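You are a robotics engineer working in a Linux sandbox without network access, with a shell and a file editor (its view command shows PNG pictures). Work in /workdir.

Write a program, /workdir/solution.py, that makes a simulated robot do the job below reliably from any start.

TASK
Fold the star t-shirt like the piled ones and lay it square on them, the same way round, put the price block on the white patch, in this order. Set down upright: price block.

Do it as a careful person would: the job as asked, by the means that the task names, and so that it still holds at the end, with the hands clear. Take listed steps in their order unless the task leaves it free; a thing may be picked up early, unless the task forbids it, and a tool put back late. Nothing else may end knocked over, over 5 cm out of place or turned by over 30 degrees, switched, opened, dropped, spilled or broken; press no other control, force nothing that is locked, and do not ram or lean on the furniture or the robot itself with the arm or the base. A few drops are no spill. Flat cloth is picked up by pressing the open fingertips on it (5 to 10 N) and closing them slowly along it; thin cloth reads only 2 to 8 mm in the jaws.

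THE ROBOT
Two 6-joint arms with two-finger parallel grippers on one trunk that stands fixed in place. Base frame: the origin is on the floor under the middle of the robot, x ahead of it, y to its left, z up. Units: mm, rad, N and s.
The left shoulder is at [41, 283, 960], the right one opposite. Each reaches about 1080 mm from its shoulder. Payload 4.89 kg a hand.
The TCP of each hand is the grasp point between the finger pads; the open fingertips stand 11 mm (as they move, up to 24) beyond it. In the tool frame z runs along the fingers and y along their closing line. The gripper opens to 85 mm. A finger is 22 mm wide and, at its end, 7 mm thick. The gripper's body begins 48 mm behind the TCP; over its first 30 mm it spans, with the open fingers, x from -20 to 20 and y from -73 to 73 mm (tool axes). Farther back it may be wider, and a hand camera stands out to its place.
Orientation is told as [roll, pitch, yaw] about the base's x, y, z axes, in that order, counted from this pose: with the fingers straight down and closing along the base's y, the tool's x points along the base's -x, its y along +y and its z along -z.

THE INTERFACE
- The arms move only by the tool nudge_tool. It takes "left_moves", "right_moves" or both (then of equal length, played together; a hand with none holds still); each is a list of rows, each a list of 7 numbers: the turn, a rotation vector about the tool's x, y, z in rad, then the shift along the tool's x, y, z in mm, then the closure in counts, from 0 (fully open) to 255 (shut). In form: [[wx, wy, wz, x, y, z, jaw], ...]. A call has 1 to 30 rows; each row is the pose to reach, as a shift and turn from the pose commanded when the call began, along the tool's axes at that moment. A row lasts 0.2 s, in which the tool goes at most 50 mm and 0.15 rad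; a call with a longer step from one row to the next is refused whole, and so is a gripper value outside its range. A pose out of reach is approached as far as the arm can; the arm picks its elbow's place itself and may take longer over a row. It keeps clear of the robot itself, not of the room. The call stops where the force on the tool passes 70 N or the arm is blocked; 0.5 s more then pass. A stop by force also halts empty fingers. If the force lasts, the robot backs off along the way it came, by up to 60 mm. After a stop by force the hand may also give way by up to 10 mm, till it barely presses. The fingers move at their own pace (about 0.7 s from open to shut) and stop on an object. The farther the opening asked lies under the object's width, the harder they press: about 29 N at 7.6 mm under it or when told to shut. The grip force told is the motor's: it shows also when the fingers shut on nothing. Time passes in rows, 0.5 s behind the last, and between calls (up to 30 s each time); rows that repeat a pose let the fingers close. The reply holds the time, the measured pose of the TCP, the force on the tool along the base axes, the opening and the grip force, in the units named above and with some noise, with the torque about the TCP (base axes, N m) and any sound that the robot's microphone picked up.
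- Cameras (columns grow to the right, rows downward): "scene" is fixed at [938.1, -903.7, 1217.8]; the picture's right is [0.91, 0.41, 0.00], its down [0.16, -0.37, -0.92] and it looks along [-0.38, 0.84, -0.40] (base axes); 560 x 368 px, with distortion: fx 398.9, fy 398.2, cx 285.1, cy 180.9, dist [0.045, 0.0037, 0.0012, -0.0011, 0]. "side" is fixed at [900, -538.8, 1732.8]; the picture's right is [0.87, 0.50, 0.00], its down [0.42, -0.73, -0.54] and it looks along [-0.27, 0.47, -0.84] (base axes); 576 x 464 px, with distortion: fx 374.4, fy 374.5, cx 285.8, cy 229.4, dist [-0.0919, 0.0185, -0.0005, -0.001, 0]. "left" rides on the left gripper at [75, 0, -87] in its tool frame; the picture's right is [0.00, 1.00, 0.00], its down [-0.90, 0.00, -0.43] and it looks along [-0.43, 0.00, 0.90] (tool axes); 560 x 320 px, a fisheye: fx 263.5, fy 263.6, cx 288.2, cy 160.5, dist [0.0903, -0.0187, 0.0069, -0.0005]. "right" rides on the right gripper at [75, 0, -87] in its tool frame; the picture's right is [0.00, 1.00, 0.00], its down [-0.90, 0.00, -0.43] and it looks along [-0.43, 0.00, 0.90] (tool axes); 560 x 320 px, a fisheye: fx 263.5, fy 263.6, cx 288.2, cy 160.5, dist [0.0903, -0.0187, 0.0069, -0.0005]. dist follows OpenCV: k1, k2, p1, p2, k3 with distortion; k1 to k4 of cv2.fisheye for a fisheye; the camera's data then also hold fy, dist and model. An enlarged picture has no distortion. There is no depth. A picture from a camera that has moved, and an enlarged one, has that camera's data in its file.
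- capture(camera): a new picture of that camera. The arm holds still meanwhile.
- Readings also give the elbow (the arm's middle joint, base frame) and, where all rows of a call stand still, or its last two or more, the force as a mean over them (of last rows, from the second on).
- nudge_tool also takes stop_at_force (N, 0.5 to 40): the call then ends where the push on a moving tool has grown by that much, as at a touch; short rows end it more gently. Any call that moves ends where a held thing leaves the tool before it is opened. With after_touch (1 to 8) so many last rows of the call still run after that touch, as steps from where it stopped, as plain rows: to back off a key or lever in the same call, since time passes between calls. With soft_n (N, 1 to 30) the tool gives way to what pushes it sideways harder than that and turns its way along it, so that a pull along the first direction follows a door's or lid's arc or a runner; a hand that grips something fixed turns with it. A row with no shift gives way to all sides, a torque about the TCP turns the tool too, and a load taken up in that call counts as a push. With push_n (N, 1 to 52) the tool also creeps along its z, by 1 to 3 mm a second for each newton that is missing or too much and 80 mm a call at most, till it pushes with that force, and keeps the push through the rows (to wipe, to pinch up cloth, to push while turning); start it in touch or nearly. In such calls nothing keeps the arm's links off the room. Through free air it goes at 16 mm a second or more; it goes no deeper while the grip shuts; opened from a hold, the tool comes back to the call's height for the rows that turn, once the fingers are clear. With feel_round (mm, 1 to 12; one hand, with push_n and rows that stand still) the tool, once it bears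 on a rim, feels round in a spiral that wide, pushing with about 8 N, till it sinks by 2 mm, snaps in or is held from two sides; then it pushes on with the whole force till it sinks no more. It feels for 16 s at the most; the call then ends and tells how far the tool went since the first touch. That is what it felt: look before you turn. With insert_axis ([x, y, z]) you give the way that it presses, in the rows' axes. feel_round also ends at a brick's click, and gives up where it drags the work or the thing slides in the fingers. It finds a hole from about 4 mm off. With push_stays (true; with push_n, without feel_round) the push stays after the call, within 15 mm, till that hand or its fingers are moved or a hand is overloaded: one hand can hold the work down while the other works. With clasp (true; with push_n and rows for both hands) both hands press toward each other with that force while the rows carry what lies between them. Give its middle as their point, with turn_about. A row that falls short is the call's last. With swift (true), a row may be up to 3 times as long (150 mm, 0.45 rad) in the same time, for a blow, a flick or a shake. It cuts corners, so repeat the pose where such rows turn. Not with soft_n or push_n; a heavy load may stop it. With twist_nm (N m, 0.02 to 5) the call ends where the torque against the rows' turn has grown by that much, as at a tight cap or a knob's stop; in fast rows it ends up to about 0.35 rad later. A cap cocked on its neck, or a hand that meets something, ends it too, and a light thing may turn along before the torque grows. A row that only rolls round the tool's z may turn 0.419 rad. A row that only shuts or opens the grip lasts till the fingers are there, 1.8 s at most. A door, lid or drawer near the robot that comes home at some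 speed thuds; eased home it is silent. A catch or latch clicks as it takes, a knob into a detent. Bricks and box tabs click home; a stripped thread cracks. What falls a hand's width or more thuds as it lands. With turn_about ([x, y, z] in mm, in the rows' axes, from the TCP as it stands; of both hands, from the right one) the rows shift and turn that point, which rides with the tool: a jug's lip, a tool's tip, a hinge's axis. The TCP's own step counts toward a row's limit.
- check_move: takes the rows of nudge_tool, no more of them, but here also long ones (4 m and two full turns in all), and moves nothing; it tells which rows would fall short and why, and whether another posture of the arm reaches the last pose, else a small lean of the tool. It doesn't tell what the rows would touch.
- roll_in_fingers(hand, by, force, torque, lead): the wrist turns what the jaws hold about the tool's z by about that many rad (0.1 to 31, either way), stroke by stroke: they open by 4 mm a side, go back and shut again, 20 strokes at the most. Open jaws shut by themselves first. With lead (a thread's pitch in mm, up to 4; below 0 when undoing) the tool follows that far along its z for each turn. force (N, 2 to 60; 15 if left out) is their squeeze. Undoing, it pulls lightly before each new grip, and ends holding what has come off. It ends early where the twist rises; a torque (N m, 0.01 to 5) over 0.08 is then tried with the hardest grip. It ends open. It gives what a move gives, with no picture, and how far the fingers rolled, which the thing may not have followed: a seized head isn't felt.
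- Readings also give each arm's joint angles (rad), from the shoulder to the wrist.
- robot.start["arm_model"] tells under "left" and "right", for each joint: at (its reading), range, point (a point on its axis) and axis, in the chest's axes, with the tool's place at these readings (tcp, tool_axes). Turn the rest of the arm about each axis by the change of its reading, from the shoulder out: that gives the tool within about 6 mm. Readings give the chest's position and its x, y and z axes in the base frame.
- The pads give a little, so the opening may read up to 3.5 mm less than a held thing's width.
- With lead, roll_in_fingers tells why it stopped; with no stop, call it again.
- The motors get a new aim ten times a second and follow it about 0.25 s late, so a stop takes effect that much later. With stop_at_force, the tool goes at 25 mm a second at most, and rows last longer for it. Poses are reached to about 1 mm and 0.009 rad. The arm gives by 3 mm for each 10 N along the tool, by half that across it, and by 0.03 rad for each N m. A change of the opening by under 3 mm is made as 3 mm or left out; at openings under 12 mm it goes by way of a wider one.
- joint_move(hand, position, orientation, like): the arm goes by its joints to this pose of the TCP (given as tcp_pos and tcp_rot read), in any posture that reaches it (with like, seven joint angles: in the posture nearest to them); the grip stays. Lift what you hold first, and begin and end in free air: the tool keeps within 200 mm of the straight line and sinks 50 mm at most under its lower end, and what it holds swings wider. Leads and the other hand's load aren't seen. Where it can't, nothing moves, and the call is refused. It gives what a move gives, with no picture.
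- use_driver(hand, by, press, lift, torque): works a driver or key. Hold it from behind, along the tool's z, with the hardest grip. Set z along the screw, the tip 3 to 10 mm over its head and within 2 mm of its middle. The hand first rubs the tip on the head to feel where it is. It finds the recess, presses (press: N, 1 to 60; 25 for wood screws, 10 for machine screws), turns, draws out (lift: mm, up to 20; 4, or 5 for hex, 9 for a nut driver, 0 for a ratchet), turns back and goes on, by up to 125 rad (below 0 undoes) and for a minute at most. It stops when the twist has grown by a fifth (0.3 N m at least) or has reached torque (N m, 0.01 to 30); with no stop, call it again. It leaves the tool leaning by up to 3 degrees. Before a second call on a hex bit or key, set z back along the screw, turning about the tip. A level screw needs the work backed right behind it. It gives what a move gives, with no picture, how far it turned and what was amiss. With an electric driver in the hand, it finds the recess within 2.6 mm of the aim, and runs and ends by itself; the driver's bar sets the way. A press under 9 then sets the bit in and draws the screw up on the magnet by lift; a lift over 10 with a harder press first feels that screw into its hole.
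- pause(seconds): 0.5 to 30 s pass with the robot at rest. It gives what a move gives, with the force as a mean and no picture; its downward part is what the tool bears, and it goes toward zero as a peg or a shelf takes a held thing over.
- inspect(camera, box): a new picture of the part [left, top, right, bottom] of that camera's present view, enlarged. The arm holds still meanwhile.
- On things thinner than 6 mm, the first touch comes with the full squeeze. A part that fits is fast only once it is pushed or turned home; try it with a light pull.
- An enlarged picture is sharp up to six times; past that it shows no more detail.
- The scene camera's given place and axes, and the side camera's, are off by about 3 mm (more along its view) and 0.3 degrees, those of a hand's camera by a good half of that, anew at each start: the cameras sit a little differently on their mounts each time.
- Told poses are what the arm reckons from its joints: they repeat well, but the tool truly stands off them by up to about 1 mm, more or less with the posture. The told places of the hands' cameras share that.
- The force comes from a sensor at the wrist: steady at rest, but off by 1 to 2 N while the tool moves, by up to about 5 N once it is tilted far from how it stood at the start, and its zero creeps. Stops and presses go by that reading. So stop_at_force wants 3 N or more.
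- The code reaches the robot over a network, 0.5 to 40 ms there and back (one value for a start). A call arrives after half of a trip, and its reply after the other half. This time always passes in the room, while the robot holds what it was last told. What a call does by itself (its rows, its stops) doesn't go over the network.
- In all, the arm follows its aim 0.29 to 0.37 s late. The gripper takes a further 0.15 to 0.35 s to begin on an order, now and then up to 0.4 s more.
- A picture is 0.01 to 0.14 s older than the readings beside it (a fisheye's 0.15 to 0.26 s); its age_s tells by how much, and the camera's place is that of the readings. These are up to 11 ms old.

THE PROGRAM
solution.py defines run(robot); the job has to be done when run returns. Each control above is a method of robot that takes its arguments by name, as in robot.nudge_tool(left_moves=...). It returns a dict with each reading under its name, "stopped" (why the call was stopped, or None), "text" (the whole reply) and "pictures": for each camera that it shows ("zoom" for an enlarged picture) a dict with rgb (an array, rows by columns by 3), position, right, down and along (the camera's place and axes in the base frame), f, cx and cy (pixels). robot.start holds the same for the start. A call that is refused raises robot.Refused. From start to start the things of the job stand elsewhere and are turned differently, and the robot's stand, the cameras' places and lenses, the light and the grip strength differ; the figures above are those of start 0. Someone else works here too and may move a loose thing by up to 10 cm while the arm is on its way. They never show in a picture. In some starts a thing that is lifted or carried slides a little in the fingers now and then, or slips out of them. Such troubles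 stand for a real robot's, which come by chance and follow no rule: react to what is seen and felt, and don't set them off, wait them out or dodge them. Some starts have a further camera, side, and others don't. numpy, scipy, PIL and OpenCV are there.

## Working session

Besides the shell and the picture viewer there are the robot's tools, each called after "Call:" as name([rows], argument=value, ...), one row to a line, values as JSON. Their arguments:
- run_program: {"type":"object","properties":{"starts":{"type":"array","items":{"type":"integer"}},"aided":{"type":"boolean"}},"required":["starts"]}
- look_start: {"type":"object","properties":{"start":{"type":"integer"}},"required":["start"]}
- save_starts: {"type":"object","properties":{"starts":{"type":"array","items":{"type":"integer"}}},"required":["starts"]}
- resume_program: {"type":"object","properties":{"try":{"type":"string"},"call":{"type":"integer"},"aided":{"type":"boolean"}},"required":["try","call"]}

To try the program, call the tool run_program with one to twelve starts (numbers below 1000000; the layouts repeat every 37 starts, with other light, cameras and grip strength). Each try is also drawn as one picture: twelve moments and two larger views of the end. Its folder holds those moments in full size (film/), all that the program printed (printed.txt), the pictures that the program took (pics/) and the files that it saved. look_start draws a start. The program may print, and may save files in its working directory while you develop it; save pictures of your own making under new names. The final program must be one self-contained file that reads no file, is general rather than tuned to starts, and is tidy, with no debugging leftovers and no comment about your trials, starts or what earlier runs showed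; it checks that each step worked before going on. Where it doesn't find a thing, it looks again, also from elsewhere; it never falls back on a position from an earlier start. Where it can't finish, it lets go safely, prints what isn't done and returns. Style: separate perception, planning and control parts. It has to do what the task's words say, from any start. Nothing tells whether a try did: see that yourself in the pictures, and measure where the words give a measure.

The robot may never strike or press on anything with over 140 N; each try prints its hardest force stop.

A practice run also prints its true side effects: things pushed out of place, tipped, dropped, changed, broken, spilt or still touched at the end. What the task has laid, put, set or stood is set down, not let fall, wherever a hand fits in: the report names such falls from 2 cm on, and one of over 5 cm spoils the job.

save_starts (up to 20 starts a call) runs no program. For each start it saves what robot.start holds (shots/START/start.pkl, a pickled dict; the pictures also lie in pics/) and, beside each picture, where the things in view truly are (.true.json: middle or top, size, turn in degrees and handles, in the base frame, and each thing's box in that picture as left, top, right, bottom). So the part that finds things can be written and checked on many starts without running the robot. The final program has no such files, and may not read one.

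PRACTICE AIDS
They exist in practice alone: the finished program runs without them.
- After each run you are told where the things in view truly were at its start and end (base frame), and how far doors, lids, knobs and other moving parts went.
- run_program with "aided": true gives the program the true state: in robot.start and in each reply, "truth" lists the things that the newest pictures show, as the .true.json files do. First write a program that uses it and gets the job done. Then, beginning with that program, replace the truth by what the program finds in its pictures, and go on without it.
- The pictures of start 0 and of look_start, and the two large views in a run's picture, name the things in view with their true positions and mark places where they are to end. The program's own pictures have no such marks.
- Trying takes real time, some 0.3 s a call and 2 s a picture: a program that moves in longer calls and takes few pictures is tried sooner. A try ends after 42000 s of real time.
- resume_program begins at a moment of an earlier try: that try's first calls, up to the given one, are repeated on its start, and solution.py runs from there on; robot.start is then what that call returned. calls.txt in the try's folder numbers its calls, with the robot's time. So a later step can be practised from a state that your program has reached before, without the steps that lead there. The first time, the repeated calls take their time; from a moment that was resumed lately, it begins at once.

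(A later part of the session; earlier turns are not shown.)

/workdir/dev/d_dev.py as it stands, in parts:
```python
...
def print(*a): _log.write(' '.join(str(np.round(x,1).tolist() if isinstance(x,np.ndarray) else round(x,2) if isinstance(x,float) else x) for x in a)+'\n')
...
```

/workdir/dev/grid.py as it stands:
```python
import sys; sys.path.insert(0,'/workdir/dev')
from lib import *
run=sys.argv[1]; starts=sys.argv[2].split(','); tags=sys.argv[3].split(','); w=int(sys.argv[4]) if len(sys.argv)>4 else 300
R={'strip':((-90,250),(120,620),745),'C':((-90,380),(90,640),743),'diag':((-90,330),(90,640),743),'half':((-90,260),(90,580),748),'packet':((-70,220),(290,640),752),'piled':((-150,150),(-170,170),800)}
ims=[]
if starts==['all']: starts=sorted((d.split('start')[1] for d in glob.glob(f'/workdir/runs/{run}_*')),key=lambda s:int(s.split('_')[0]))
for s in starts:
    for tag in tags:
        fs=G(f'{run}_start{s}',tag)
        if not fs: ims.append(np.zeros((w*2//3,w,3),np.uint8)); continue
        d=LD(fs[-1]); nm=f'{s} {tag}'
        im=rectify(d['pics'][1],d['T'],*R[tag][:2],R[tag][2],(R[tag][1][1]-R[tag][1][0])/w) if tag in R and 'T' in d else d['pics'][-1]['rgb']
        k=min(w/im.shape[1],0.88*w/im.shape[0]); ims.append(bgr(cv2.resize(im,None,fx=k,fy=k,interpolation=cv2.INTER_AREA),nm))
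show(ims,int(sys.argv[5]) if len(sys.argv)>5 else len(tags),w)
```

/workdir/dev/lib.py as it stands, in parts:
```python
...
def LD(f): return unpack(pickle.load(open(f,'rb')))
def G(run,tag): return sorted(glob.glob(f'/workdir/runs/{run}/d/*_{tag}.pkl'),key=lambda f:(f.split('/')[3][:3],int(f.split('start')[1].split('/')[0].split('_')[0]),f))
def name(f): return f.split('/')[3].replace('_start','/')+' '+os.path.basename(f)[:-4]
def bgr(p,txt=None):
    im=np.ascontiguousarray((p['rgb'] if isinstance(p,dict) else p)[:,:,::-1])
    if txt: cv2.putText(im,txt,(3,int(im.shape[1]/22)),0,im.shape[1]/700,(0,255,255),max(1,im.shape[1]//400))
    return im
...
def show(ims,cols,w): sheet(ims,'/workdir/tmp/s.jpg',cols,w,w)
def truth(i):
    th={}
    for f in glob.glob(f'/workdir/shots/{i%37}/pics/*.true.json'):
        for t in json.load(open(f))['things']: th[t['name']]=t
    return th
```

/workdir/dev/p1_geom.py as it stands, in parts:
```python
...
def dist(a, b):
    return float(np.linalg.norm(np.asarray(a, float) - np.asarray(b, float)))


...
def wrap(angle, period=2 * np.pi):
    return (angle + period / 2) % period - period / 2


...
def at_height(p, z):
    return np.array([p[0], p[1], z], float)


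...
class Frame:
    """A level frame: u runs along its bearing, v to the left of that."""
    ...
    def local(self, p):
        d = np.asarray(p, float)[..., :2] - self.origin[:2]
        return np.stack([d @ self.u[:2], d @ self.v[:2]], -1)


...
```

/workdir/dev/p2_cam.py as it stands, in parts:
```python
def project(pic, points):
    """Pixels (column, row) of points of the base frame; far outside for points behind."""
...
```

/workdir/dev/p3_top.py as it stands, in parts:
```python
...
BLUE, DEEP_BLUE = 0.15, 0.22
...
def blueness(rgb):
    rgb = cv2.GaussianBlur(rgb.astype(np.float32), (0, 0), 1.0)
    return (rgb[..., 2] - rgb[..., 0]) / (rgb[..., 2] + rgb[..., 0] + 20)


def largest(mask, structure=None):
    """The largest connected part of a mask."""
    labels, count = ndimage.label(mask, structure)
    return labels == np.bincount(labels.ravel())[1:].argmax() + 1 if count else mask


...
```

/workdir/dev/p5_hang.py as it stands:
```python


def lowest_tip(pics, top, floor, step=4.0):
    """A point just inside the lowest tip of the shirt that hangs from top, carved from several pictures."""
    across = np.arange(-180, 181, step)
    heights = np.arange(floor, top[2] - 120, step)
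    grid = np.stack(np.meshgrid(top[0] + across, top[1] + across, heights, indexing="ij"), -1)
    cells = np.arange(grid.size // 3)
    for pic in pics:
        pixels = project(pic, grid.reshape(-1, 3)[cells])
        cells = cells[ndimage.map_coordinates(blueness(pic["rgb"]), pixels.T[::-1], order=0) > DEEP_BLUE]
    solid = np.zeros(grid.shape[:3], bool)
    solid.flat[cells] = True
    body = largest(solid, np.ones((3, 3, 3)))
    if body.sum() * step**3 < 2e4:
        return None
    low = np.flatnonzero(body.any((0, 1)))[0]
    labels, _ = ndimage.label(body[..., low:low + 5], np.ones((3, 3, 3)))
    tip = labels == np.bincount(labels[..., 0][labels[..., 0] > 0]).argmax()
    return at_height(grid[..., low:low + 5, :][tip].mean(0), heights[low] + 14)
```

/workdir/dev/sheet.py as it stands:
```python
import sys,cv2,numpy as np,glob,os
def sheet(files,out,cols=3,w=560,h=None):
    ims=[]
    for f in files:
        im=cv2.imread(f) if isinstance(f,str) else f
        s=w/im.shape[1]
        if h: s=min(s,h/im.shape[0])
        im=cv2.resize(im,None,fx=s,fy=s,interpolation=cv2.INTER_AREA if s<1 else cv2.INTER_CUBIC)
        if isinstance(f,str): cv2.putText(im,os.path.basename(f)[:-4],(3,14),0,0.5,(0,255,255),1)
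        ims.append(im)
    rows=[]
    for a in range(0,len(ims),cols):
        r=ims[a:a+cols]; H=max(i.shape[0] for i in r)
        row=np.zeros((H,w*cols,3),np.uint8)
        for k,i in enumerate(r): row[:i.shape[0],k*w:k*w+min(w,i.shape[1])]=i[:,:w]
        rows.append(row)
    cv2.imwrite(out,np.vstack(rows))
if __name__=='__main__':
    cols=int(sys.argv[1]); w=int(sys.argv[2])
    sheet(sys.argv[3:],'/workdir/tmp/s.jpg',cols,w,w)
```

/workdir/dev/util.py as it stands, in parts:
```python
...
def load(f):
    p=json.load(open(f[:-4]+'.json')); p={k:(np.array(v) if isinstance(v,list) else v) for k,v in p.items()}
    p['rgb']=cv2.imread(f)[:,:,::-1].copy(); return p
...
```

View /workdir/start0/pics/000_side.png

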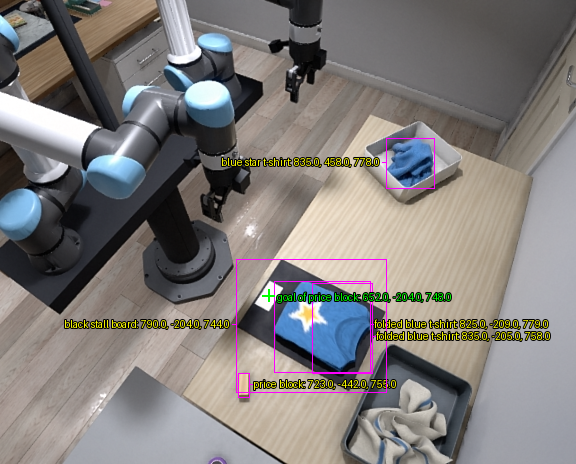

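```bash
cd /workdir/dev; sed -n 78,101p a6.py; python3 - <<'E'
import pickle,numpy as np
s=pickle.load(open('/workdir/shots/0/start.pkl','rb'))
for h in('left','right'):
    m=s['arm_model'][h]; print(h,{k:np.round(v,2).tolist() for k,v in m.items()})
print(s.keys())
E
grep -h "duo" /workdir/runs/016*/log.txt | cut -c1-150 | sort | uniq -c | sort -rn | head -20
```

```text
    lo+=16
    while T.local(S.point(mid,lo))[0]<E+16: lo+=3
    qs={'left':S.point(mid,hi-18),'right':S.point(mid,lo)}; d=S.angle+np.pi/2; off=(hi-18+lo)/2
    tilt=tilts(rig,T,qs,S.u,'left'); g=32; print('tilt',tilt)
    ridge(rig,{h:(qs[h],g,tool_frame(d,tilt[h])) for h in HANDS},z=Z+3)
    W=dist(*qs.values()); m=(qs['left']+qs['right'])/2; a0=S.angle
    def held(F,u,z,s=1,w=W+6): return pair(rig,F,u,0,z,w,{h:tool_frame(F.angle+np.pi/2,tilt[h]*(1-s)) for h in HANDS})
    rows=[held(Frame(m,a0),0,Z+z,0) for z in(60,250)]; VC=305 if VAR['side']>0 else 330; sd=VAR['side']; G=Frame(T.point(0,VC+off),T.angle)
    D={h:tool_frame(T.angle+np.pi/2,0) for h in HANDS}; uh=far(rig,G,0,W,Z+250,D,E+290)
    for s in np.arange(1,7)/6: rows.append(held(Frame(m+s*(G.point(uh,0)-m),a0+s*wrap(G.angle-a0)),0,Z+255,s))
    rig.move(way(*rows),speed=200,rest=3); TEE(rig); snap(rig,'hangH',pts)
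    rig.move(way(held(G,uh-15,Z+215),held(G,E+115,Z+60),pair(rig,G,E+30,0,Z+20,W+6,D,0.3)),speed=170)
    back_off(rig)
    sil,t=shirt_view(rig,'left',T,(-50,230),(110,570),'half',others={'right':park(rig,T,'right')})
    r=sil.rim_in(T); e=r[(r[:,0]<r[:,0].min()+25)&(abs(r[:,1]-VC)<110)]; sl,ic=np.polyfit(e[:,1]-VC,e[:,0],1)
    S=Frame(T.point(ic,VC),T.angle-np.arctan(sl)); r=sil.rim_in(S); b=r[abs(r[:,0]-22)<6,1]; nk=S.local(np.array(t['neck']))
    Lp=r[abs(r[:,1]-nk[1])<70,0].max(); print('half',np.degrees(S.angle-T.angle),'sides',b.min(),b.max(),'len',Lp,'truth',S.local(np.array(t['own_corners']+[t['neck']])))
    c=(b.max()-160+nk[1])/2
    qs={'left':S.point(20,c+95*sd),'right':S.point(Lp-46,c+95*sd)}; d=S.angle; dd={'left':0,'right':0.3*(sd>0)}
    tr=grip_frame(rig,'right',qs['right'],heading(d+dd['right']+np.pi/2),T,near=T.angle)[2]; tilt={'right':tr,'left':min(0.85,tr+0.35)}; print('tilt',tilt); g=34
    rig.move({'left':[lean(rig,'left',at_height(qs['left']+T.v*80,Z+160),tool_frame(d,tilt['left']),g)]})
    ridge(rig,{h:(qs[h],g,tool_frame(d+dd[h],tilt[h])) for h in HANDS},z=Z+5)
    P=pile_frame(T); top=788; W=dist(*qs.values())+5; un=-Lp/2+20-2.5
    def at(F,u,v,z,s=1,roll=0.0,dz=0):
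      7 duo 0 every row is in reach [0.0, 0.0]
      3 duo 0.3 every row is in reach [0.3, 0.18]
      2 duo 0 every row is in reach [0.15, 0.0]
      2 duo 0 every row is in reach [0.0, 0.3]
      1 duo 0.3 every row is in reach [0.79, 0.18]
      1 duo 0.3 every row is in reach [0.74, 0.18]
      1 duo 0.3 every row is in reach [0.48, 0.18]
      1 duo 0.3 every row is in reach [0.47, 0.18]
      1 duo 0.3 every row is in reach [0.46, 0.18]
      1 duo 0.3 every row is in reach [0.38, 0.18]
      1 duo 0.3 every row is in reach [0.31, 0.18]
      1 duo 0.3 every row is in reach [0.3, 0.22]
      1 duo 0 left hand would fall short: row 2 (row 2: the arm would meet the other arm; short by 109.0 mm and 0.244 rad; another posture of the arm reaches 
      1 duo 0 left hand would fall short: row 1, 2 (row 1: the arm would meet the other arm; short by 5.0 mm and 0.0 rad; another posture of the arm reaches t
      1 duo 0 every row is in reach [0.15, 0.3]
      1 duo 0 every row is in reach [0.15, 0.35]
      1 duo 0 every row is in reach [0.05, 0.45]
      1 duo 0 every row is in reach [0.0, 0.25]
      1 duo 0 every row is in reach [0.0, 0.1]
      1 duo 0 every row is in reach [0.0, 0.15]Traceback (most recent call last):
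  File "<stdin>", line 4, in <module>
    return _wrapfunc(a, 'round', decimals=decimals, out=out)
    return _wrapit(obj, method, *args, **kwds)
    result = getattr(arr, method)(*args, **kwds)
numpy._core._exceptions._UFuncOutputCastingError: Cannot cast ufunc 'multiply' output from dtype('float64') to dtype('bool') with casting rule 'same_kind'
```

```bash
cd /workdir; python3 dev/grid.py 016 2444,2488,2533,2557 half,over,laid,piled 330
```

```text
(no output)
```

View /workdir/tmp/s.jpg

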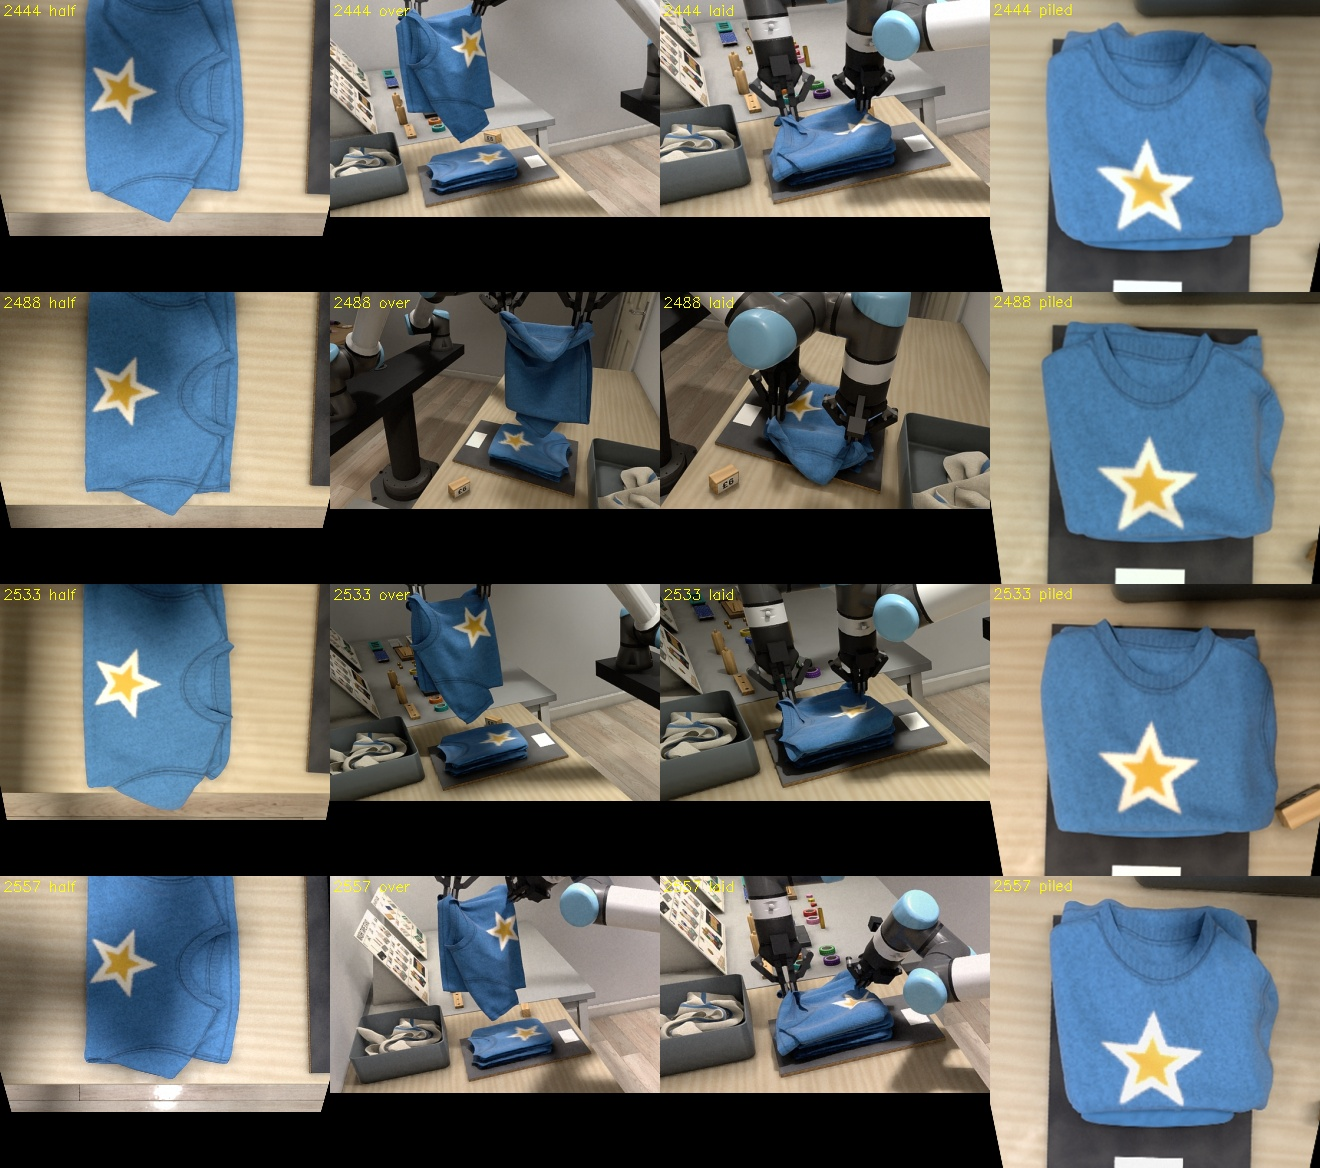

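```bash
cd /workdir/dev; python3 - <<'E'
import pickle,numpy as np
s=pickle.load(open('/workdir/shots/0/start.pkl','rb'))
for h in('left','right'):
    m=s['arm_model'][h]; print(h,m)
print(s.keys())
E
grep -n "Trouble\|short" /workdir/runs/01[2-6]*/log.txt | cut -c1-220 | grep -v "raise\|duo" | head -40
```

```text
left {'at': [0.13806, -0.02915, 0.0, 1.69262, 1.66365, 1.5708, 0.1384], 'range': [[-2.96706, 2.96706], [-1.65806, 1.95477], [0.0, 0.0], [0.03491, 2.86234], [-1.15192, 4.76475], [-2.96706, 2.96706], [-3.05433, 3.05433]], 'point': [[60.0, 420.0, 0.0], [41.0, 283.3, 0.0], [41.0, 283.3, 0.0], [46.8, 414.8, 424.8], [433.4, 361.0, 388.5], [415.9, 235.3, 388.5], [515.0, 221.5, 288.5]], 'axis': [[0.0, 0.0, -1.0], [0.1376, 0.9905, 0.0], [0.0, 0.0, 0.0], [0.1376, 0.9905, 0.0], [-0.1376, -0.9905, 0.0], [0.9905, -0.1376, 0.0001], [-0.0001, 0.0, 1.0]], 'slides': [False, False, False, False, False, False, False], 'tcp': [515.0, 221.5, 146.5], 'tool_axes': [[-1.0, -0.0004, -0.0001], [-0.0004, 1.0, 0.0], [0.0001, 0.0, -1.0]]}
right {'at': [0.24731, 0.1014, 0.0, 1.68896, 1.79071, 1.5708, 0.24731], 'range': [[-2.96706, 2.96706], [-1.65806, 1.95477], [0.0, 0.0], [0.03491, 2.86234], [-1.15192, 4.76475], [-2.96706, 2.96706], [-3.05433, 3.05433]], 'point': [[60.0, -420.0, 0.0], [26.2, -286.2, 0.0], [26.2, -286.2, 0.0], [100.0, -402.7, 422.8], [471.0, -309.1, 337.4], [439.9, -185.9, 337.4], [536.9, -161.4, 237.5]], 'axis': [[0.0, 0.0, 1.0], [-0.2447, 0.9696, 0.0], [0.0, 0.0, 0.0], [-0.2447, 0.9696, 0.0], [0.2447, -0.9696, 0.0], [-0.9696, -0.2447, -0.0002], [0.0002, 0.0001, -1.0]], 'slides': [False, False, False, False, False, False, False], 'tcp': [536.9, -161.4, 95.4], 'tool_axes': [[-1.0, 0.0, -0.0002], [0.0, 1.0, 0.0001], [0.0002, 0.0001, -1.0]]}
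dict_keys(['stopped', 'text', 't', 'left_tcp_pos', 'left_tcp_rot', 'left_wrist_force', 'left_moment', 'left_finger_gap', 'left_gripper_force', 'left_joint angles', 'left_elbow', 'right_tcp_pos', 'right_tcp_rot', 'right_wrist_force', 'right_moment', 'right_finger_gap', 'right_gripper_force', 'right_joint angles', 'right_elbow', 'chest position', 'chest axes', 'pictures', 'arm_model'])
/workdir/runs/012_start1156/log.txt:67:<run_path>.Trouble: a move ended early: stopped in row 11 (left hand): the force on the tool passed its limit at 102 N (the readings are from after the stop); the commanded pose is 
/workdir/runs/012_start1225/log.txt:47:<run_path>.Trouble: missed
/workdir/runs/012_start1337/log.txt:66:<run_path>.Trouble: a move ended early: stopped in row 10 (left hand): the force on the tool passed its limit at 110 N (the readings are from after the stop); the commanded pose is 
/workdir/runs/012_start1382/log.txt:66:<run_path>.Trouble: a move ended early: stopped in row 10 (left hand): the force on the tool passed its limit at 107 N (the readings are from after the stop); the commanded pose is 
/workdir/runs/012_start1431/log.txt:66:<run_path>.Trouble: a move ended early: stopped in row 11 (left hand): the force on the tool passed its limit at 101 N (the readings are from after the stop); the commanded pose is 
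/workdir/runs/012_start1450/log.txt:67:<run_path>.Trouble: a move ended early: stopped in row 10 (left hand): the force on the tool passed its limit at 99 N (the readings are from after the stop); the commanded pose is n
/workdir/runs/012_start1496/log.txt:44:<run_path>.Trouble: a move ended early: the pose is out of reach
/workdir/runs/012_start1543/log.txt:57:<run_path>.Trouble: a move ended early: the pose is out of reach
/workdir/runs/013_start1987/log.txt:53:<run_path>.Trouble: empty left
/workdir/runs/014_start2000/log.txt:66:<run_path>.Trouble: a move ended early: the pose is out of reach
/workdir/runs/014_start2113/log.txt:65:<run_path>.Trouble: a move ended early: stopped in row 5 (left hand): the held thing left the tool; the commanded pose is now the measured one
/workdir/runs/014_start2225/log.txt:69:<run_path>.Trouble: a move ended early: the pose is out of reach
/workdir/runs/014_start2270/log.txt:69:<run_path>.Trouble: a move ended early: the pose is out of reach
/workdir/runs/014_start2338/log.txt:42:<run_path>.Trouble: a move ended early: the pose is out of reach
/workdir/runs/015_start0/log.txt:4:left hand would fall short: row 6 (row 6: the arm would meet the other arm; short by 2.0 mm and 0.07 rad; no clear posture reaches the last pose from here; it does with the tool turned 
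/workdir/runs/015_start0/log.txt:5:right hand would fall short: row 6 (row 6: the arm would meet the other arm; short by 2.0 mm and 0.07 rad; another posture of the arm reaches the last pose)
/workdir/runs/015_start0/log.txt:7:right hand would fall short: row 8 (row 8: the arm would meet the other arm; short by 7.0 mm and 0.157 rad; no clear posture reaches the last pose from here; it does with the tool turne
/workdir/runs/015_start2/log.txt:6:left hand would fall short: row 7 (row 7: the arm would meet the other arm; short by 6.0 mm and 0.07 rad; another posture of the arm reaches the last pose)
/workdir/runs/015_start2/log.txt:7:right hand would fall short: row 7 (row 7: the arm would meet the other arm; short by 7.0 mm and 0.052 rad; another posture of the arm reaches the last pose)
/workdir/runs/016_start2650/log.txt:32:<run_path>.Trouble: a move ended early: the pose is out of reach
/workdir/runs/016_start2782/log.txt:41:<run_path>.Trouble: a move ended early: the pose is out of reach
```

```bash
cd /workdir; cat runs/016_start2444/log.txt | cut -c1-210; ls runs/016_start2444; head -5 runs/016_start2444/calls.txt | cut -c1-200
```

```text
{'drops': (3.5, 2, 5), 'rev': 160, 'pull': 8}
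   t=3.9 r=9 n=16 l:[896, 289, 812] F[-0.1, 0.5, 0.4] gap 3.1/27.8 r:[472, -253, 1087] F[-0.2, 2.5, 1.8] gap 85.3/0.1 
   t=7.0 r=54 n=12 l:[850, 455, 922] F[0.2, 0.3, -0.3] gap 29.9/0.0 
   t=10.5 r=135 n=11 l:[857, 591, 798] F[-0.3, -0.2, 1.9] gap 6.8/14.5 
   t=14.8 r=273 n=18 l:[746, 110, 1210] F[-0.5, -0.5, 0.3] gap 6.5/13.8 
   t=17.2 r=340 n=8 r:[684, -68, 1000] F[-0.1, 1.4, 1.0] gap 85.3/0.0 
   truth [[738, 65, 1010], [766, 95, 1101], [839, 57, 1074], [710, 140, 928]] [867.0, 132.0, 1069.0] 0.12
   t=19.3 r=405 n=7 r:[578, 68, 1000] F[-1.3, 3.2, 2.0] gap 85.3/0.1 
   truth [[738, 64, 1011], [765, 94, 1101], [838, 55, 1075], [710, 141, 928]] [866.0, 131.0, 1069.0] 0.12
target 3 272.13
   t=23.5 r=524 n=13 r:[708, 140, 943] F[-0.9, 3.6, 1.5] gap 2.9/15.5 
   t=25.4 r=592 n=6 l:[746, 217, 1176] F[-0.8, -1.9, 0.3] gap 6.5/13.8 r:[748, -15, 1175] F[0.0, 2.6, 1.6] gap 2.9/15.6 
   t=27.3 r=647 n=3 l:[747, 217, 1176] F[-1.0, -1.3, 0.8] gap 85.3/0.1 
   t=29.1 r=681 n=5 l:[545, 347, 1176] F[-0.9, -1.3, 0.9] gap 85.3/0.1 r:[746, 90, 1329] F[-0.4, 2.3, 1.2] gap 2.9/15.5 
   t=31.0 r=712 n=6 l:[650, 254, 949] F[-0.4, -0.4, 0.7] gap 85.3/0.0 
   truth [[754, 184, 1046], [725, 154, 881], [788, 116, 896], [751, 93, 1314]] [842.0, 114.0, 1127.0] 0.12
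   t=33.1 r=749 n=7 l:[575, 98, 949] F[-2.2, -1.3, 1.2] gap 85.3/0.1 
   truth [[756, 181, 1046], [732, 154, 881], [786, 110, 896], [751, 93, 1314]] [841.0, 114.0, 1127.0] 0.12
target 1 438.67
   t=36.5 r=807 n=13 l:[730, 156, 896] F[-1.2, -1.3, 0.7] gap 2.3/31.4 
   t=39.5 r=857 n=12 l:[563, 388, 1118] F[0.2, -1.0, -0.2] gap 2.3/31.8 r:[565, -37, 1117] F[0.7, 0.5, 1.1] gap 2.9/15.8 
   t=43.0 r=912 n=14 l:[904, 403, 789] F[-0.7, -1.2, 0.0] gap 2.3/32.1 r:[903, -49, 789] F[-0.2, 0.9, 0.2] gap 2.9/15.8 
   t=45.5 r=951 n=6 r:[889, -55, 874] F[0.4, -0.1, 0.5] gap 45.2/0.0 
   t=48.0 r=985 n=9 r:[664, 163, 1089] F[-0.1, 0.4, 0.5] gap 84.8/0.1 
diag [[111, 398], [230, 598], [6, 508], [308, 138], [85, 260]] [2.0, 47.0, 1.0, 12.0] 0.65 top 82.0
fit 0.95 0.72 [82.4, 249.5] -140.25 [[-117.0, -95.8], [-336.3, -173.5], [-106.6, -247.5], [-102.2, 230.1], [-8.7, -6.3]]
shoulder [40.4, 403.2] -56
   t=50.0 r=1011 n=6 r:[694, 207, 835] F[-0.8, -0.4, 0.5] gap 29.6/0.1 
   t=51.3 r=1027 n=3 r:[695, 206, 766] F[-0.3, -1.4, 5.1] gap 29.6/0.1 
   t=59.6 r=1180 n=9 r:[695, 207, 766] F[-0.2, 1.1, 7.9] gap 2.9/9.0 
W 286.6
um 324
   t=63.8 r=1253 n=17 l:[965, 382, 1160] F[-1.0, -4.8, 0.0] gap 2.3/32.1 r:[965, 8, 1153] F[0.1, 5.7, 1.8] gap 2.9/7.4 
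   t=67.5 r=1305 n=15 l:[615, 382, 786] F[-0.3, -2.8, -0.6] gap 2.3/31.6 r:[615, 12, 784] F[0.7, 3.2, 0.8] gap 2.9/7.5 
   t=70.0 r=1334 n=6 l:[598, 383, 872] F[0.0, 0.7, -0.7] gap 45.5/0.0 r:[603, 1, 869] F[0.1, -0.3, 0.5] gap 44.7/0.1 
   t=73.1 r=1341 n=12 l:[740, 172, 1198] F[-0.7, 0.3, -0.9] gap 85.3/0.1 r:[596, -217, 980] F[-0.1, -0.3, 0.1] gap 85.3/0.1 
C [[220, 608], [-62, 577], [22, 293], [328, 302], [95, 188]] [6.0, 1.0, 1.0, 7.0] 0.84 top 25.0
star [91.4, 169.6] -86.52 [[-429.8, 155.0], [-416.0, -128.3], [-127.4, -61.7], [-117.8, 244.2], [-18.2, 4.7]]
hem -432.21 mid edges -134.21 153.65
tilt {'left': np.float64(0.0), 'right': 0}
   t=76.5 r=1345 n=9 l:[868, 193, 835] F[0.4, 0.2, 0.7] gap 31.7/0.0 r:[615, 176, 832] F[-0.5, -0.1, 0.4] gap 32.5/0.1 
   t=77.8 r=1362 n=3 l:[868, 193, 766] F[0.0, 0.8, 1.0] gap 31.7/0.6 r:[615, 176, 767] F[-1.4, -1.0, 11.2] gap 32.5/0.5 
   t=86.1 r=1646 n=9 l:[869, 193, 766] F[0.7, -0.4, 6.6] gap 3.9/31.4 r:[615, 176, 768] F[0.2, -1.8, 7.1] gap 3.1/5.0 
   t=88.1 r=1694 n=2 l:[870, 192, 820] F[0.2, -0.5, -0.8] gap 3.6/31.8 r:[611, 177, 821] F[0.5, -0.3, 0.0] gap 2.9/4.1 
duo 0 every row is in reach [0.0, 0.0]
   t=91.4 r=1760 n=13 l:[907, -14, 1012] F[-0.5, 0.0, 0.3] gap 3.6/31.4 r:[656, -17, 1015] F[0.8, 0.3, -0.1] gap 2.9/3.7 
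   truth [[943, 2, 787], [644, -8, 765], [633, -8, 874], [959, 18, 880]] [780.0, -45.0, 802.0] 0.15
   t=94.6 r=1832 n=12 l:[914, 243, 780] F[0.5, 0.1, -0.3] gap 3.6/31.6 r:[653, 244, 781] F[0.4, -0.4, 0.4] gap 2.9/3.5 
   t=97.7 r=1879 n=9 l:[915, 243, 913] F[0.5, -0.4, 0.0] gap 21.6/0.3 r:[654, 242, 915] F[0.0, -0.5, 0.3] gap 22.1/0.1 
   t=101.5 r=1882 n=11 l:[741, 138, 1177] F[0.2, -0.1, -0.4] gap 84.8/0.1 r:[597, -217, 976] F[-0.2, 0.4, 0.4] gap 85.3/0.0 
half [[293, 243], [-20, 226], [-27, 324], [313, 351], [127, 252]] [2.0, 5.0, 2.0, 12.0] 0.53 top 44.0
half -92.38 fold -212.1 -0.04 end 21.7 inner -19 truth [[-9.7, 173.6], [20.3, -138.4], [-77.3, -149.4], [-118.4, 189.1], [-11.8, 7.4]]
drop 3.5 {'left': 36, 'right': 62}
   t=104.7 r=1886 n=8 l:[696, 249, 831] F[-0.5, -0.1, -0.1] gap 35.9/0.1 r:[689, 60, 826] F[-0.4, 0.3, 0.5] gap 62.4/0.0 
   t=106.9 r=1921 n=3 l:[696, 249, 764] F[-1.3, 1.0, 7.9] gap 35.9/0.0 r:[690, 61, 761] F[-2.1, -1.5, 11.7] gap 62.4/3.5 
   t=110.0 r=2004 n=12 l:[696, 233, 766] F[0.1, 2.4, 6.2] gap 3.1/31.7 r:[690, 88, 767] F[1.6, -1.3, 5.9] gap 6.5/17.4 
   t=113.0 r=2091 n=7 r:[691, 131, 835] F[0.5, -0.2, 0.3] gap 6.0/16.5 l:[696, 232, 793] F[0.7, 0.4, -0.4] gap 3.1/32.3 
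PINCH 3.5 share 0.0 gaps 3.1 6.0
duo 0 every row is in reach [0.0, 0.3]
   t=115.7 r=2168 n=10 l:[805, 224, 1134] F[-0.2, -0.6, -0.7] gap 3.1/32.2 r:[794, 76, 1133] F[0.4, 0.8, 0.1] gap 6.0/16.0 
duo 0.3 every row is in reach [0.38, 0.18]
   t=121.3 r=2317 n=23 l:[739, -258, 1160] F[2.7, -0.2, -0.7] gap 3.1/31.6 r:[887, -279, 1163] F[-1.6, 0.7, 0.7] gap 6.0/16.3 
   truth [[947, -261, 925], [923, -297, 1139], [824, -317, 1075], [841, -234, 841]] [905.0, -247.0, 1095.0] 0.16
   t=124.7 r=2419 n=10 l:[749, -97, 970] F[1.5, -0.3, 0.1] gap 3.1/32.0 r:[894, -109, 969] F[-0.9, -0.4, 0.2] gap 5.2/31.9 
   t=127.0 r=2517 n=8 l:[743, -274, 833] F[1.7, 0.0, 0.6] gap 3.1/32.0 r:[891, -287, 833] F[-1.1, 0.0, 0.8] gap 5.2/32.0 
   t=130.1 r=2595 n=9 l:[741, -261, 963] F[0.8, -0.8, -0.1] gap 29.9/0.0 r:[892, -293, 966] F[0.7, -0.9, 0.4] gap 30.4/0.0 
   t=134.0 r=2598 n=16 r:[809, -207, 1097] F[0.3, 0.0, 0.1] gap 84.8/0.0 l:[594, 443, 978] F[-0.2, -0.2, 0.1] gap 84.8/0.0 
piled [[118, 34], [107, -104], [-3, -75], [17, -12], [96, 7]] [49.0, 33.0, 63.0, 55.0] 0.33 top 84.0
piled [[-90.6, 93.4], [-82.7, -131.5], [103.0, -112.2], [127.3, 96.2]] [([826.0, -209.0, 779.0], -91.0), ([836.0, -207.0, 758.0], -94.0)] [826.0, -209.0, 0.0]
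calls.txt
d
film
film.png
log.txt
pics
printed.txt
solution.py
1 3.9 s nudge_tool
2 7.0 s nudge_tool
3 10.5 s nudge_tool
4 14.8 s nudge_tool
5 17.2 s nudge_tool
```

```bash
cd /workdir/dev; python3 - <<'E'
from lib import *
for i in range(37):
    th=truth(i); pa=th['white patch']; a=wrap(np.radians(pa['yaw']+90),np.pi); 
    al=[t for f in glob.glob(f'/workdir/shots/{i}/pics/*.true.json') for t in json.load(open(f))['things']]
    T=Frame(pa['top'],a); pile=max((x for x in al if x['name'].startswith('folded')),key=lambda x:x['centre'][2])
    tub=th.get('white tub'); b=th['price block']
    s=pickle.load(open(f'/workdir/shots/{i}/start.pkl','rb'))
    print(i,np.array(pa['top'][:2]).astype(int),round(np.degrees(a)),'pile',T.local(pile['centre']).round().astype(int),round(wrap(pile['yaw']+90-np.degrees(a),180)),'blk',T.local(b['centre']).round().astype(int),round(wrap(b['yaw']-np.degrees(a),180)),'tub',tub and (T.local(tub['centre']).round().astype(int).tolist(),round(wrap(tub['yaw']+90-np.degrees(a),180))),'side' in s['pictures'])
E
```

```text
0 [ 652 -204] 0 pile [173  -5] 1 blk [  71 -238] -57 tub None TrueTraceback (most recent call last):
  File "<stdin>", line 5, in <module>
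ValueError: max() iterable argument is empty
```

```bash
cd /workdir/dev; python3 - <<'E'
from lib import *
for i in range(37):
  try:
    th=truth(i); pa=th['white patch']; a=wrap(np.radians(pa['yaw']+90),np.pi); 
    al=[t for f in glob.glob(f'/workdir/shots/{i}/pics/*.true.json') for t in json.load(open(f))['things']]
    T=Frame(pa['top'],a); pile=max((x for x in al if x['name'].startswith('folded')),key=lambda x:x['centre'][2],default=None)
    tub=th.get('white tub'); b=th.get('price block')
    s=pickle.load(open(f'/workdir/shots/{i}/start.pkl','rb'))
    print(i,np.array(pa['top'][:2]).astype(int),round(np.degrees(a)),'pile',pile and (T.local(pile['centre']).round().astype(int).tolist(),round(wrap(pile['yaw']+90-np.degrees(a),180))),'blk',b and(T.local(b['centre']).round().astype(int).tolist(),round(wrap(b['yaw']-np.degrees(a),180))),'tub',tub and (T.local(tub['centre']).round().astype(int).tolist(),round(wrap(tub['yaw']+90-np.degrees(a),180))),int('side' in s['pictures']))
  except KeyError as e: print(i,e)
E
```

```text
0 [ 652 -204] 0 pile ([173, -5], 1) blk ([71, -238], -57) tub None 1
1 [ 748 -326] 1 pile None blk ([82, -186], 89) tub None 1
2 [ 654 -197] -2 pile ([172, -6], 1) blk ([66, -229], -55) tub ([175, 617], 22) 1
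3 [ 656 -275] 2 pile ([172, -4], 2) blk ([38, -188], -86) tub None 1
4 [ 699 -272] 1 pile ([172, -3], 2) blk ([81, -226], 83) tub ([157, 578], 27) 1
5 [ 705 -199] -2 pile ([172, -5], 1) blk ([67, -228], 64) tub ([91, 571], -12) 1
6 [ 600 -208] -2 pile ([172, -5], 1) blk ([63, -199], -87) tub None 1
7 [ 654 -140] 1 pile ([172, -4], 1) blk ([65, -208], -88) tub ([93, 553], 1) 1
8 [596 317] 46 pile ([172, -6], 1) blk ([109, -259], 67) tub ([143, 632], -14) 1
9 [ 558 -324] -2 pile ([172, -4], 1) blk ([35, -211], 60) tub ([87, 622], -10) 1
10 [ 609 -213] 1 pile ([173, -4], 1) blk ([18, -207], 58) tub None 1
11 [ 562 -170] 0 pile ([172, -4], 1) blk ([69, -218], 78) tub ([216, 585], -2) 1
12 [660 117] -1 pile None blk ([98, -216], 72) tub None 1
13 [ 712 -170] 0 pile ([172, -5], 1) blk ([60, -190], -81) tub ([113, 656], 17) 1
14 [ 760 -289] 3 pile None blk ([73, -190], -69) tub None 1
15 [ 699 -240] -1 pile None blk ([32, -255], -65) tub None 1
16 [ 606 -222] 5 pile ([172, -7], 1) blk ([72, -199], -88) tub ([218, 553], 17) 1
17 [ 605 -115] -4 pile ([173, -4], 2) blk ([97, -178], -60) tub ([174, 633], 10) 1
18 [ 761 -102] 0 pile None blk ([48, -220], -84) tub None 1
19 [ 709 -140] 0 pile ([172, -4], 1) blk ([73, -223], -78) tub None 1
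20 [ 706 -277] 4 pile None blk ([27, -210], 75) tub None 1
21 [ 706 -330] 1 pile ([172, -5], 1) blk ([86, -172], 80) tub None 1
22 [ 708 -260] 0 pile ([172, -4], 2) blk ([47, -211], -71) tub None 1
23 [ 558 -173] -1 pile ([172, -4], 2) blk ([72, -221], -71) tub ([183, 612], 0) 1
24 [ 712 -270] 0 pile ([172, -5], 1) blk ([67, -176], -81) tub None 1
25 [ 654 -236] -3 pile ([172, -3], 2) blk ([123, -236], 80) tub ([98, 545], -6) 1
26 [ 709 -247] 1 pile ([172, -6], 1) blk ([79, -229], -76) tub ([155, 588], 21) 1
27 [ 605 -251] 3 pile ([172, -4], 2) blk ([59, -217], -60) tub ([154, 591], 8) 1
28 [507  36] 4 pile ([172, -4], 2) blk ([75, -216], -73) tub ([255, 675], -23) 1
29 [ 753 -237] 0 pile ([172, -6], 1) blk ([53, -213], -57) tub None 1
30 [ 612 -320] 0 pile ([172, -4], 1) blk ([51, -186], 82) tub ([153, 601], -20) 1
31 [ 607 -273] -3 pile ([172, -5], 1) blk ([84, -186], 76) tub ([100, 625], -2) 1
32 [592 257] 45 pile ([173, -6], 1) blk ([90, -207], 84) tub ([147, 646], -25) 1
33 [ 603 -181] -1 pile ([172, -6], 1) blk ([35, -170], -79) tub ([192, 632], -9) 1
34 [ 762 -220] 0 pile None blk ([14, -197], 89) tub None 1
35 [ 654 -140] -1 pile ([172, -3], 2) blk ([107, -203], -52) tub None 1
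36 [ 754 -241] 0 pile None blk ([73, -169], -83) tub ([104, 697], -10) 1
```

```bash
cd /workdir; cat > tmp/hang2.py <<'E'
import sys,time; sys.path.insert(0,'/workdir/dev')
from lib import *
for f in('p3_top.py','p5_hang.py'): exec(open('/workdir/dev/'+f).read())
ims=[]
fs=G(sys.argv[1],'hang')
for f in fs[int(sys.argv[2]):int(sys.argv[3])]:
    d=LD(f)
    oc=np.array(d['truth'][-1]['own_corners']); o=np.argsort(oc[:,2]); tr=oc[o[0]]
    for p in (d['pics'][0],d['pics'][-1]):
        c=project(p,tr); im=cv2.getRectSubPix(p['rgb'],(200,160),tuple(map(float,c+[0,-20])))
        im=cv2.rotate(im,cv2.ROTATE_180) if p['down'][2]>0 else im
        im=cv2.resize(im,None,fx=1.1,fy=1.1); im=bgr(im,name(f)[4:]); cv2.circle(im,(110,66 if p['down'][2]>0 else 110),3,(0,255,0),1); ims.append(im)
show(ims,6,220)
E
python3 tmp/hang2.py '016_*' 0 18
```

```text
(no output)
```

View /workdir/tmp/s.jpg

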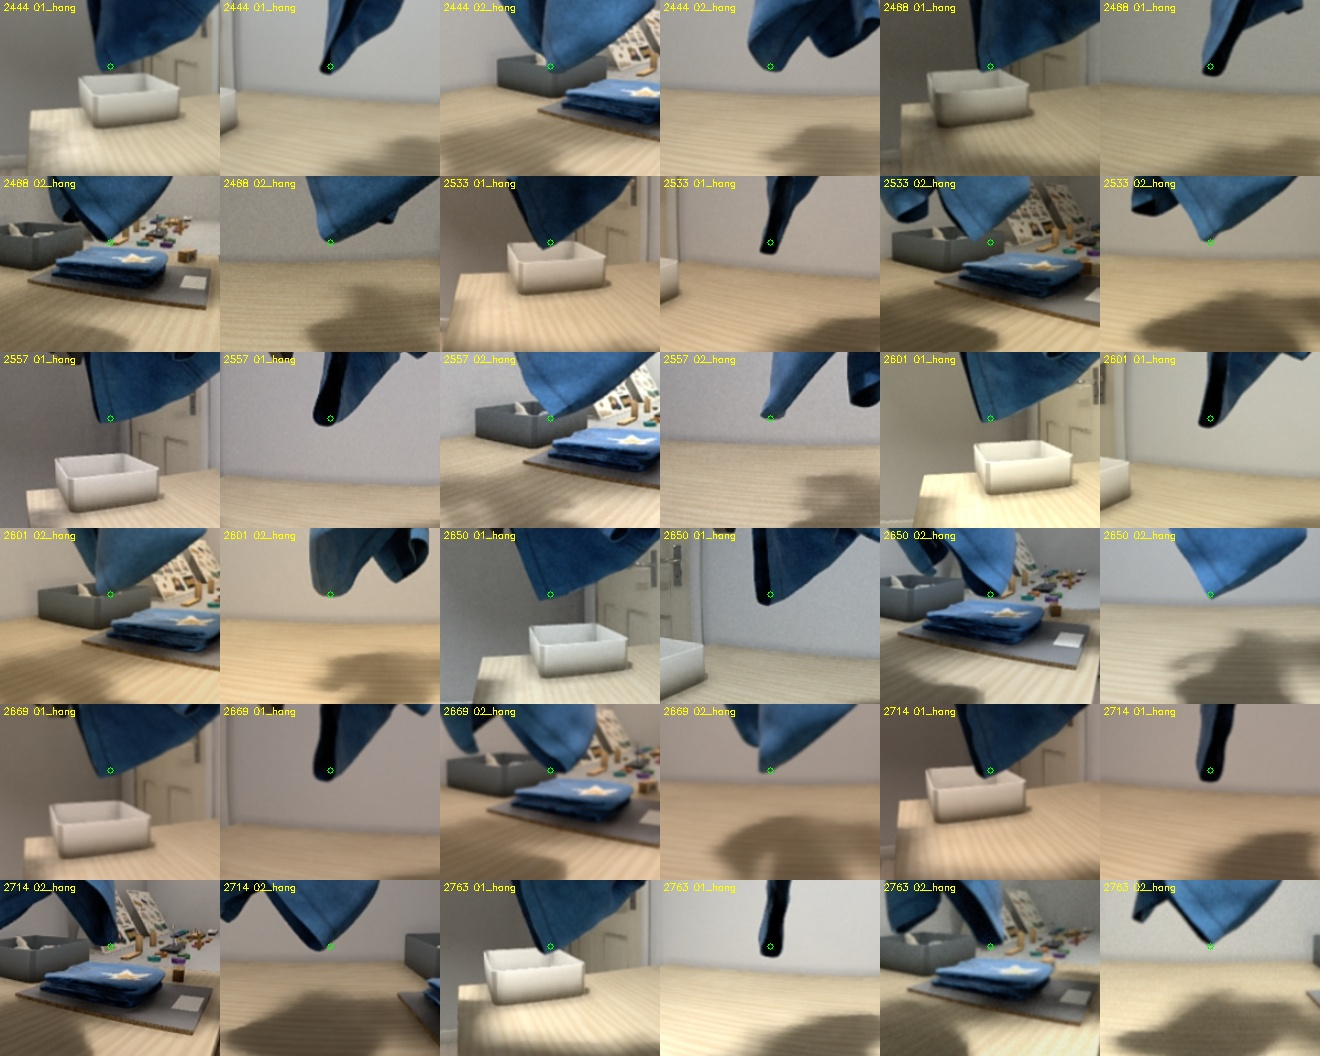

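```bash
cd /workdir; cat > dev/p5_hang.py <<'E'


def cloth_mask(rgb):
    """The shirt's pixels: blue ones, and the black insides of its openings beside them."""
    blue = blueness(rgb) > DEEP_BLUE
    dark = cv2.GaussianBlur(rgb, (0, 0), 1.0).max(-1) < 35
    return ndimage.binary_dilation(blue, iterations=30, mask=blue | dark)


def lowest_tip(pics, top, floor, step=4.0):
    """The lowest tip of the shirt that hangs from top, carved from several pictures."""
    across = np.arange(-180, 181, step)
    heights = np.arange(floor, top[2] - 120, step)
    grid = np.stack(np.meshgrid(top[0] + across, top[1] + across, heights, indexing="ij"), -1)
    cells = np.arange(grid.size // 3)
    for pic in pics:
        pixels = project(pic, grid.reshape(-1, 3)[cells])
        cells = cells[ndimage.map_coordinates(cloth_mask(pic["rgb"]), pixels.T[::-1], order=0)]
    solid = np.zeros(grid.shape[:3], bool)
    solid.flat[cells] = True
    body = largest(solid, np.ones((3, 3, 3)))
    if body.sum() * step**3 < 2e4:
        return None
    low = np.flatnonzero(body.any((0, 1)))[0]
    labels, _ = ndimage.label(body[..., low:low + 5], np.ones((3, 3, 3)))
    tip = labels == np.bincount(labels[..., 0][labels[..., 0] > 0]).argmax()
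    return at_height(grid[..., low:low + 5, :][tip].mean(0), heights[low])
E
cat > tmp/hang.py <<'E'
import sys,time; sys.path.insert(0,'/workdir/dev')
from lib import *
for f in('p3_top.py','p5_hang.py'): exec(open('/workdir/dev/'+f).read())
E={'left':[],'right':[]};ims=[]
for f in G(sys.argv[1],'hang'):
    d=LD(f)
    if 'top' not in d: continue
    ps=[d['pics'][0],d['pics'][-1]] if len(sys.argv)<3 else d['pics']
    t0=time.time(); g=lowest_tip(ps,d['top'],765); dt=time.time()-t0
    oc=np.array(d['truth'][-1]['own_corners']); o=np.argsort(oc[:,2]); tr=oc[o[0]]
    e=g-tr if g is not None else np.full(3,999.); E[d['free']].append(e)
    if np.linalg.norm(e)>18:
        print(name(f),d['free'],e.round(),'2nd',(oc[o[1]]-oc[o[0]]).round(),'moved',round(dist(d['truth'][0]['own_corners'][o[0]],oc[o[0]])),round(dt,2))
        for p in ps[:1]+ps[-1:]:
            im=bgr(p)
            for q,c in((tr,(0,255,0)),(g,(0,0,255))):
                if q is not None: cv2.circle(im,tuple(int(x) for x in project(p,q)),5,c,2)
            ims.append(bgr(cv2.rotate(im[:,100:460,::-1],cv2.ROTATE_180),name(f)))
for k,e in E.items():
    e=np.array(e); print(k,len(e),np.median(e,0),np.percentile(np.linalg.norm(e,axis=1),[50,80,90,95]))
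if ims: show(ims[:24],6,230)
E
python3 tmp/hang.py '01[2-6]_*'
```

```text
012/1112 01_hang right [17.  9. -3.] 2nd [ 52. -76.  36.] moved 1 0.15
012/1156 01_hang right [30.  6. -4.] 2nd [ 38. -89.  60.] moved 4 0.08
012/1156 02_hang left [161. -61.   6.] 2nd [100.  37.  19.] moved 16 0.1
012/1269 01_hang right [27.  6. -9.] 2nd [ 63. -94.  55.] moved 6 0.07
012/1318 02_hang left [ 71. -18.   0.] 2nd [35. 56. 17.] moved 3 0.1
012/1382 02_hang left [ 58. -80.  -1.] 2nd [ 19. -63.  13.] moved 5 0.09
012/1431 01_hang right [26.  7. -4.] 2nd [ 63. -86.  45.] moved 3 0.08
012/1431 02_hang left [192. -37.  -3.] 2nd [108.  59.  18.] moved 4 0.1
012/1450 01_hang right [24.  8.  0.] 2nd [ 73. -81.  38.] moved 3 0.07
013/1669 02_hang left [ 15. -14.   0.] 2nd [ 86. -60.  15.] moved 4 0.1
013/1713 02_hang left [ 18. -14.   1.] 2nd [54. 14. 17.] moved 8 0.09
013/1762 01_hang right [22.  8. -4.] 2nd [ 45. -81.  66.] moved 1 0.07
013/1781 02_hang left [ 34. -36.   5.] 2nd [ 76. -26.  10.] moved 4 0.1
013/1875 02_hang left [ 15. -11.   1.] 2nd [116.  30.  20.] moved 7 0.1
013/1940 01_hang right [18.  2. -3.] 2nd [ 28. -66.  60.] moved 2 0.07
013/1940 02_hang left [ 10. -18.   3.] 2nd [92. 32. 19.] moved 7 0.1
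013/1987 01_hang right [28.  5. -1.] 2nd [ 62. -59.  56.] moved 1 0.07
014/2000 02_hang left [ 39. -84.  12.] 2nd [ 53. -64.  18.] moved 7 0.1
014/2113 02_hang left [ 13. -20.   3.] 2nd [101. -30.  13.] moved 6 0.1
014/2157 01_hang right [20.  6. -6.] 2nd [ 54. -73.  63.] moved 1 0.07
014/2270 01_hang right [16.  6. -9.] 2nd [ 51. -71.  59.] moved 5 0.07
014/2319 02_hang left [ 11. -16.   2.] 2nd [95. 22. 18.] moved 6 0.11
014/2338 01_hang right [45. 15. -4.] 2nd [ 85. -66.  46.] moved 0 0.07
014/2338 02_hang left [105. -99.  -8.] 2nd [ 26. -88.  13.] moved 13 0.09
014/2384 01_hang right [19.  5. -6.] 2nd [ 55. -82.  46.] moved 5 0.07
014/2431 02_hang left [113. -10.  -3.] 2nd [91. 24. 14.] moved 1 0.09
016/2488 02_hang left [ 25. -27.   2.] 2nd [ 73. -52.  18.] moved 11 0.1
016/2533 02_hang left [25. -6.  4.] 2nd [38. 71. 25.] moved 11 0.09
016/2557 01_hang right [21.  5. -4.] 2nd [ 46. -75.  55.] moved 2 0.07
016/2557 02_hang left [ 54. -94.   6.] 2nd [ 72. -77.  12.] moved 5 0.1
016/2601 02_hang left [ -4. -17.   7.] 2nd [ 52. -57.  16.] moved 2 0.1
016/2650 02_hang left [ 13. -15.   1.] 2nd [ 88. -25.  13.] moved 4 0.1
016/2714 02_hang left [203.  -8. -12.] 2nd [95. 95. 20.] moved 19 0.11
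016/2782 01_hang right [32. 13. -1.] 2nd [ 75. -77.  37.] moved 4 0.07
016/2782 02_hang left [ 72. -81.  -4.] 2nd [ 24. -63.  13.] moved 10 0.09
016/2875 01_hang right [33. 10.  0.] 2nd [ 80. -66.  47.] moved 3 0.07
left 50 [ 10.40198183 -10.0315365    2.5       ] [ 15.55743494  54.51758653 109.22751206 159.69354515]
right 48 [14.15673379  3.34026872 -4.        ] [14.94894958 21.614768   28.75832088 33.42706263]
```

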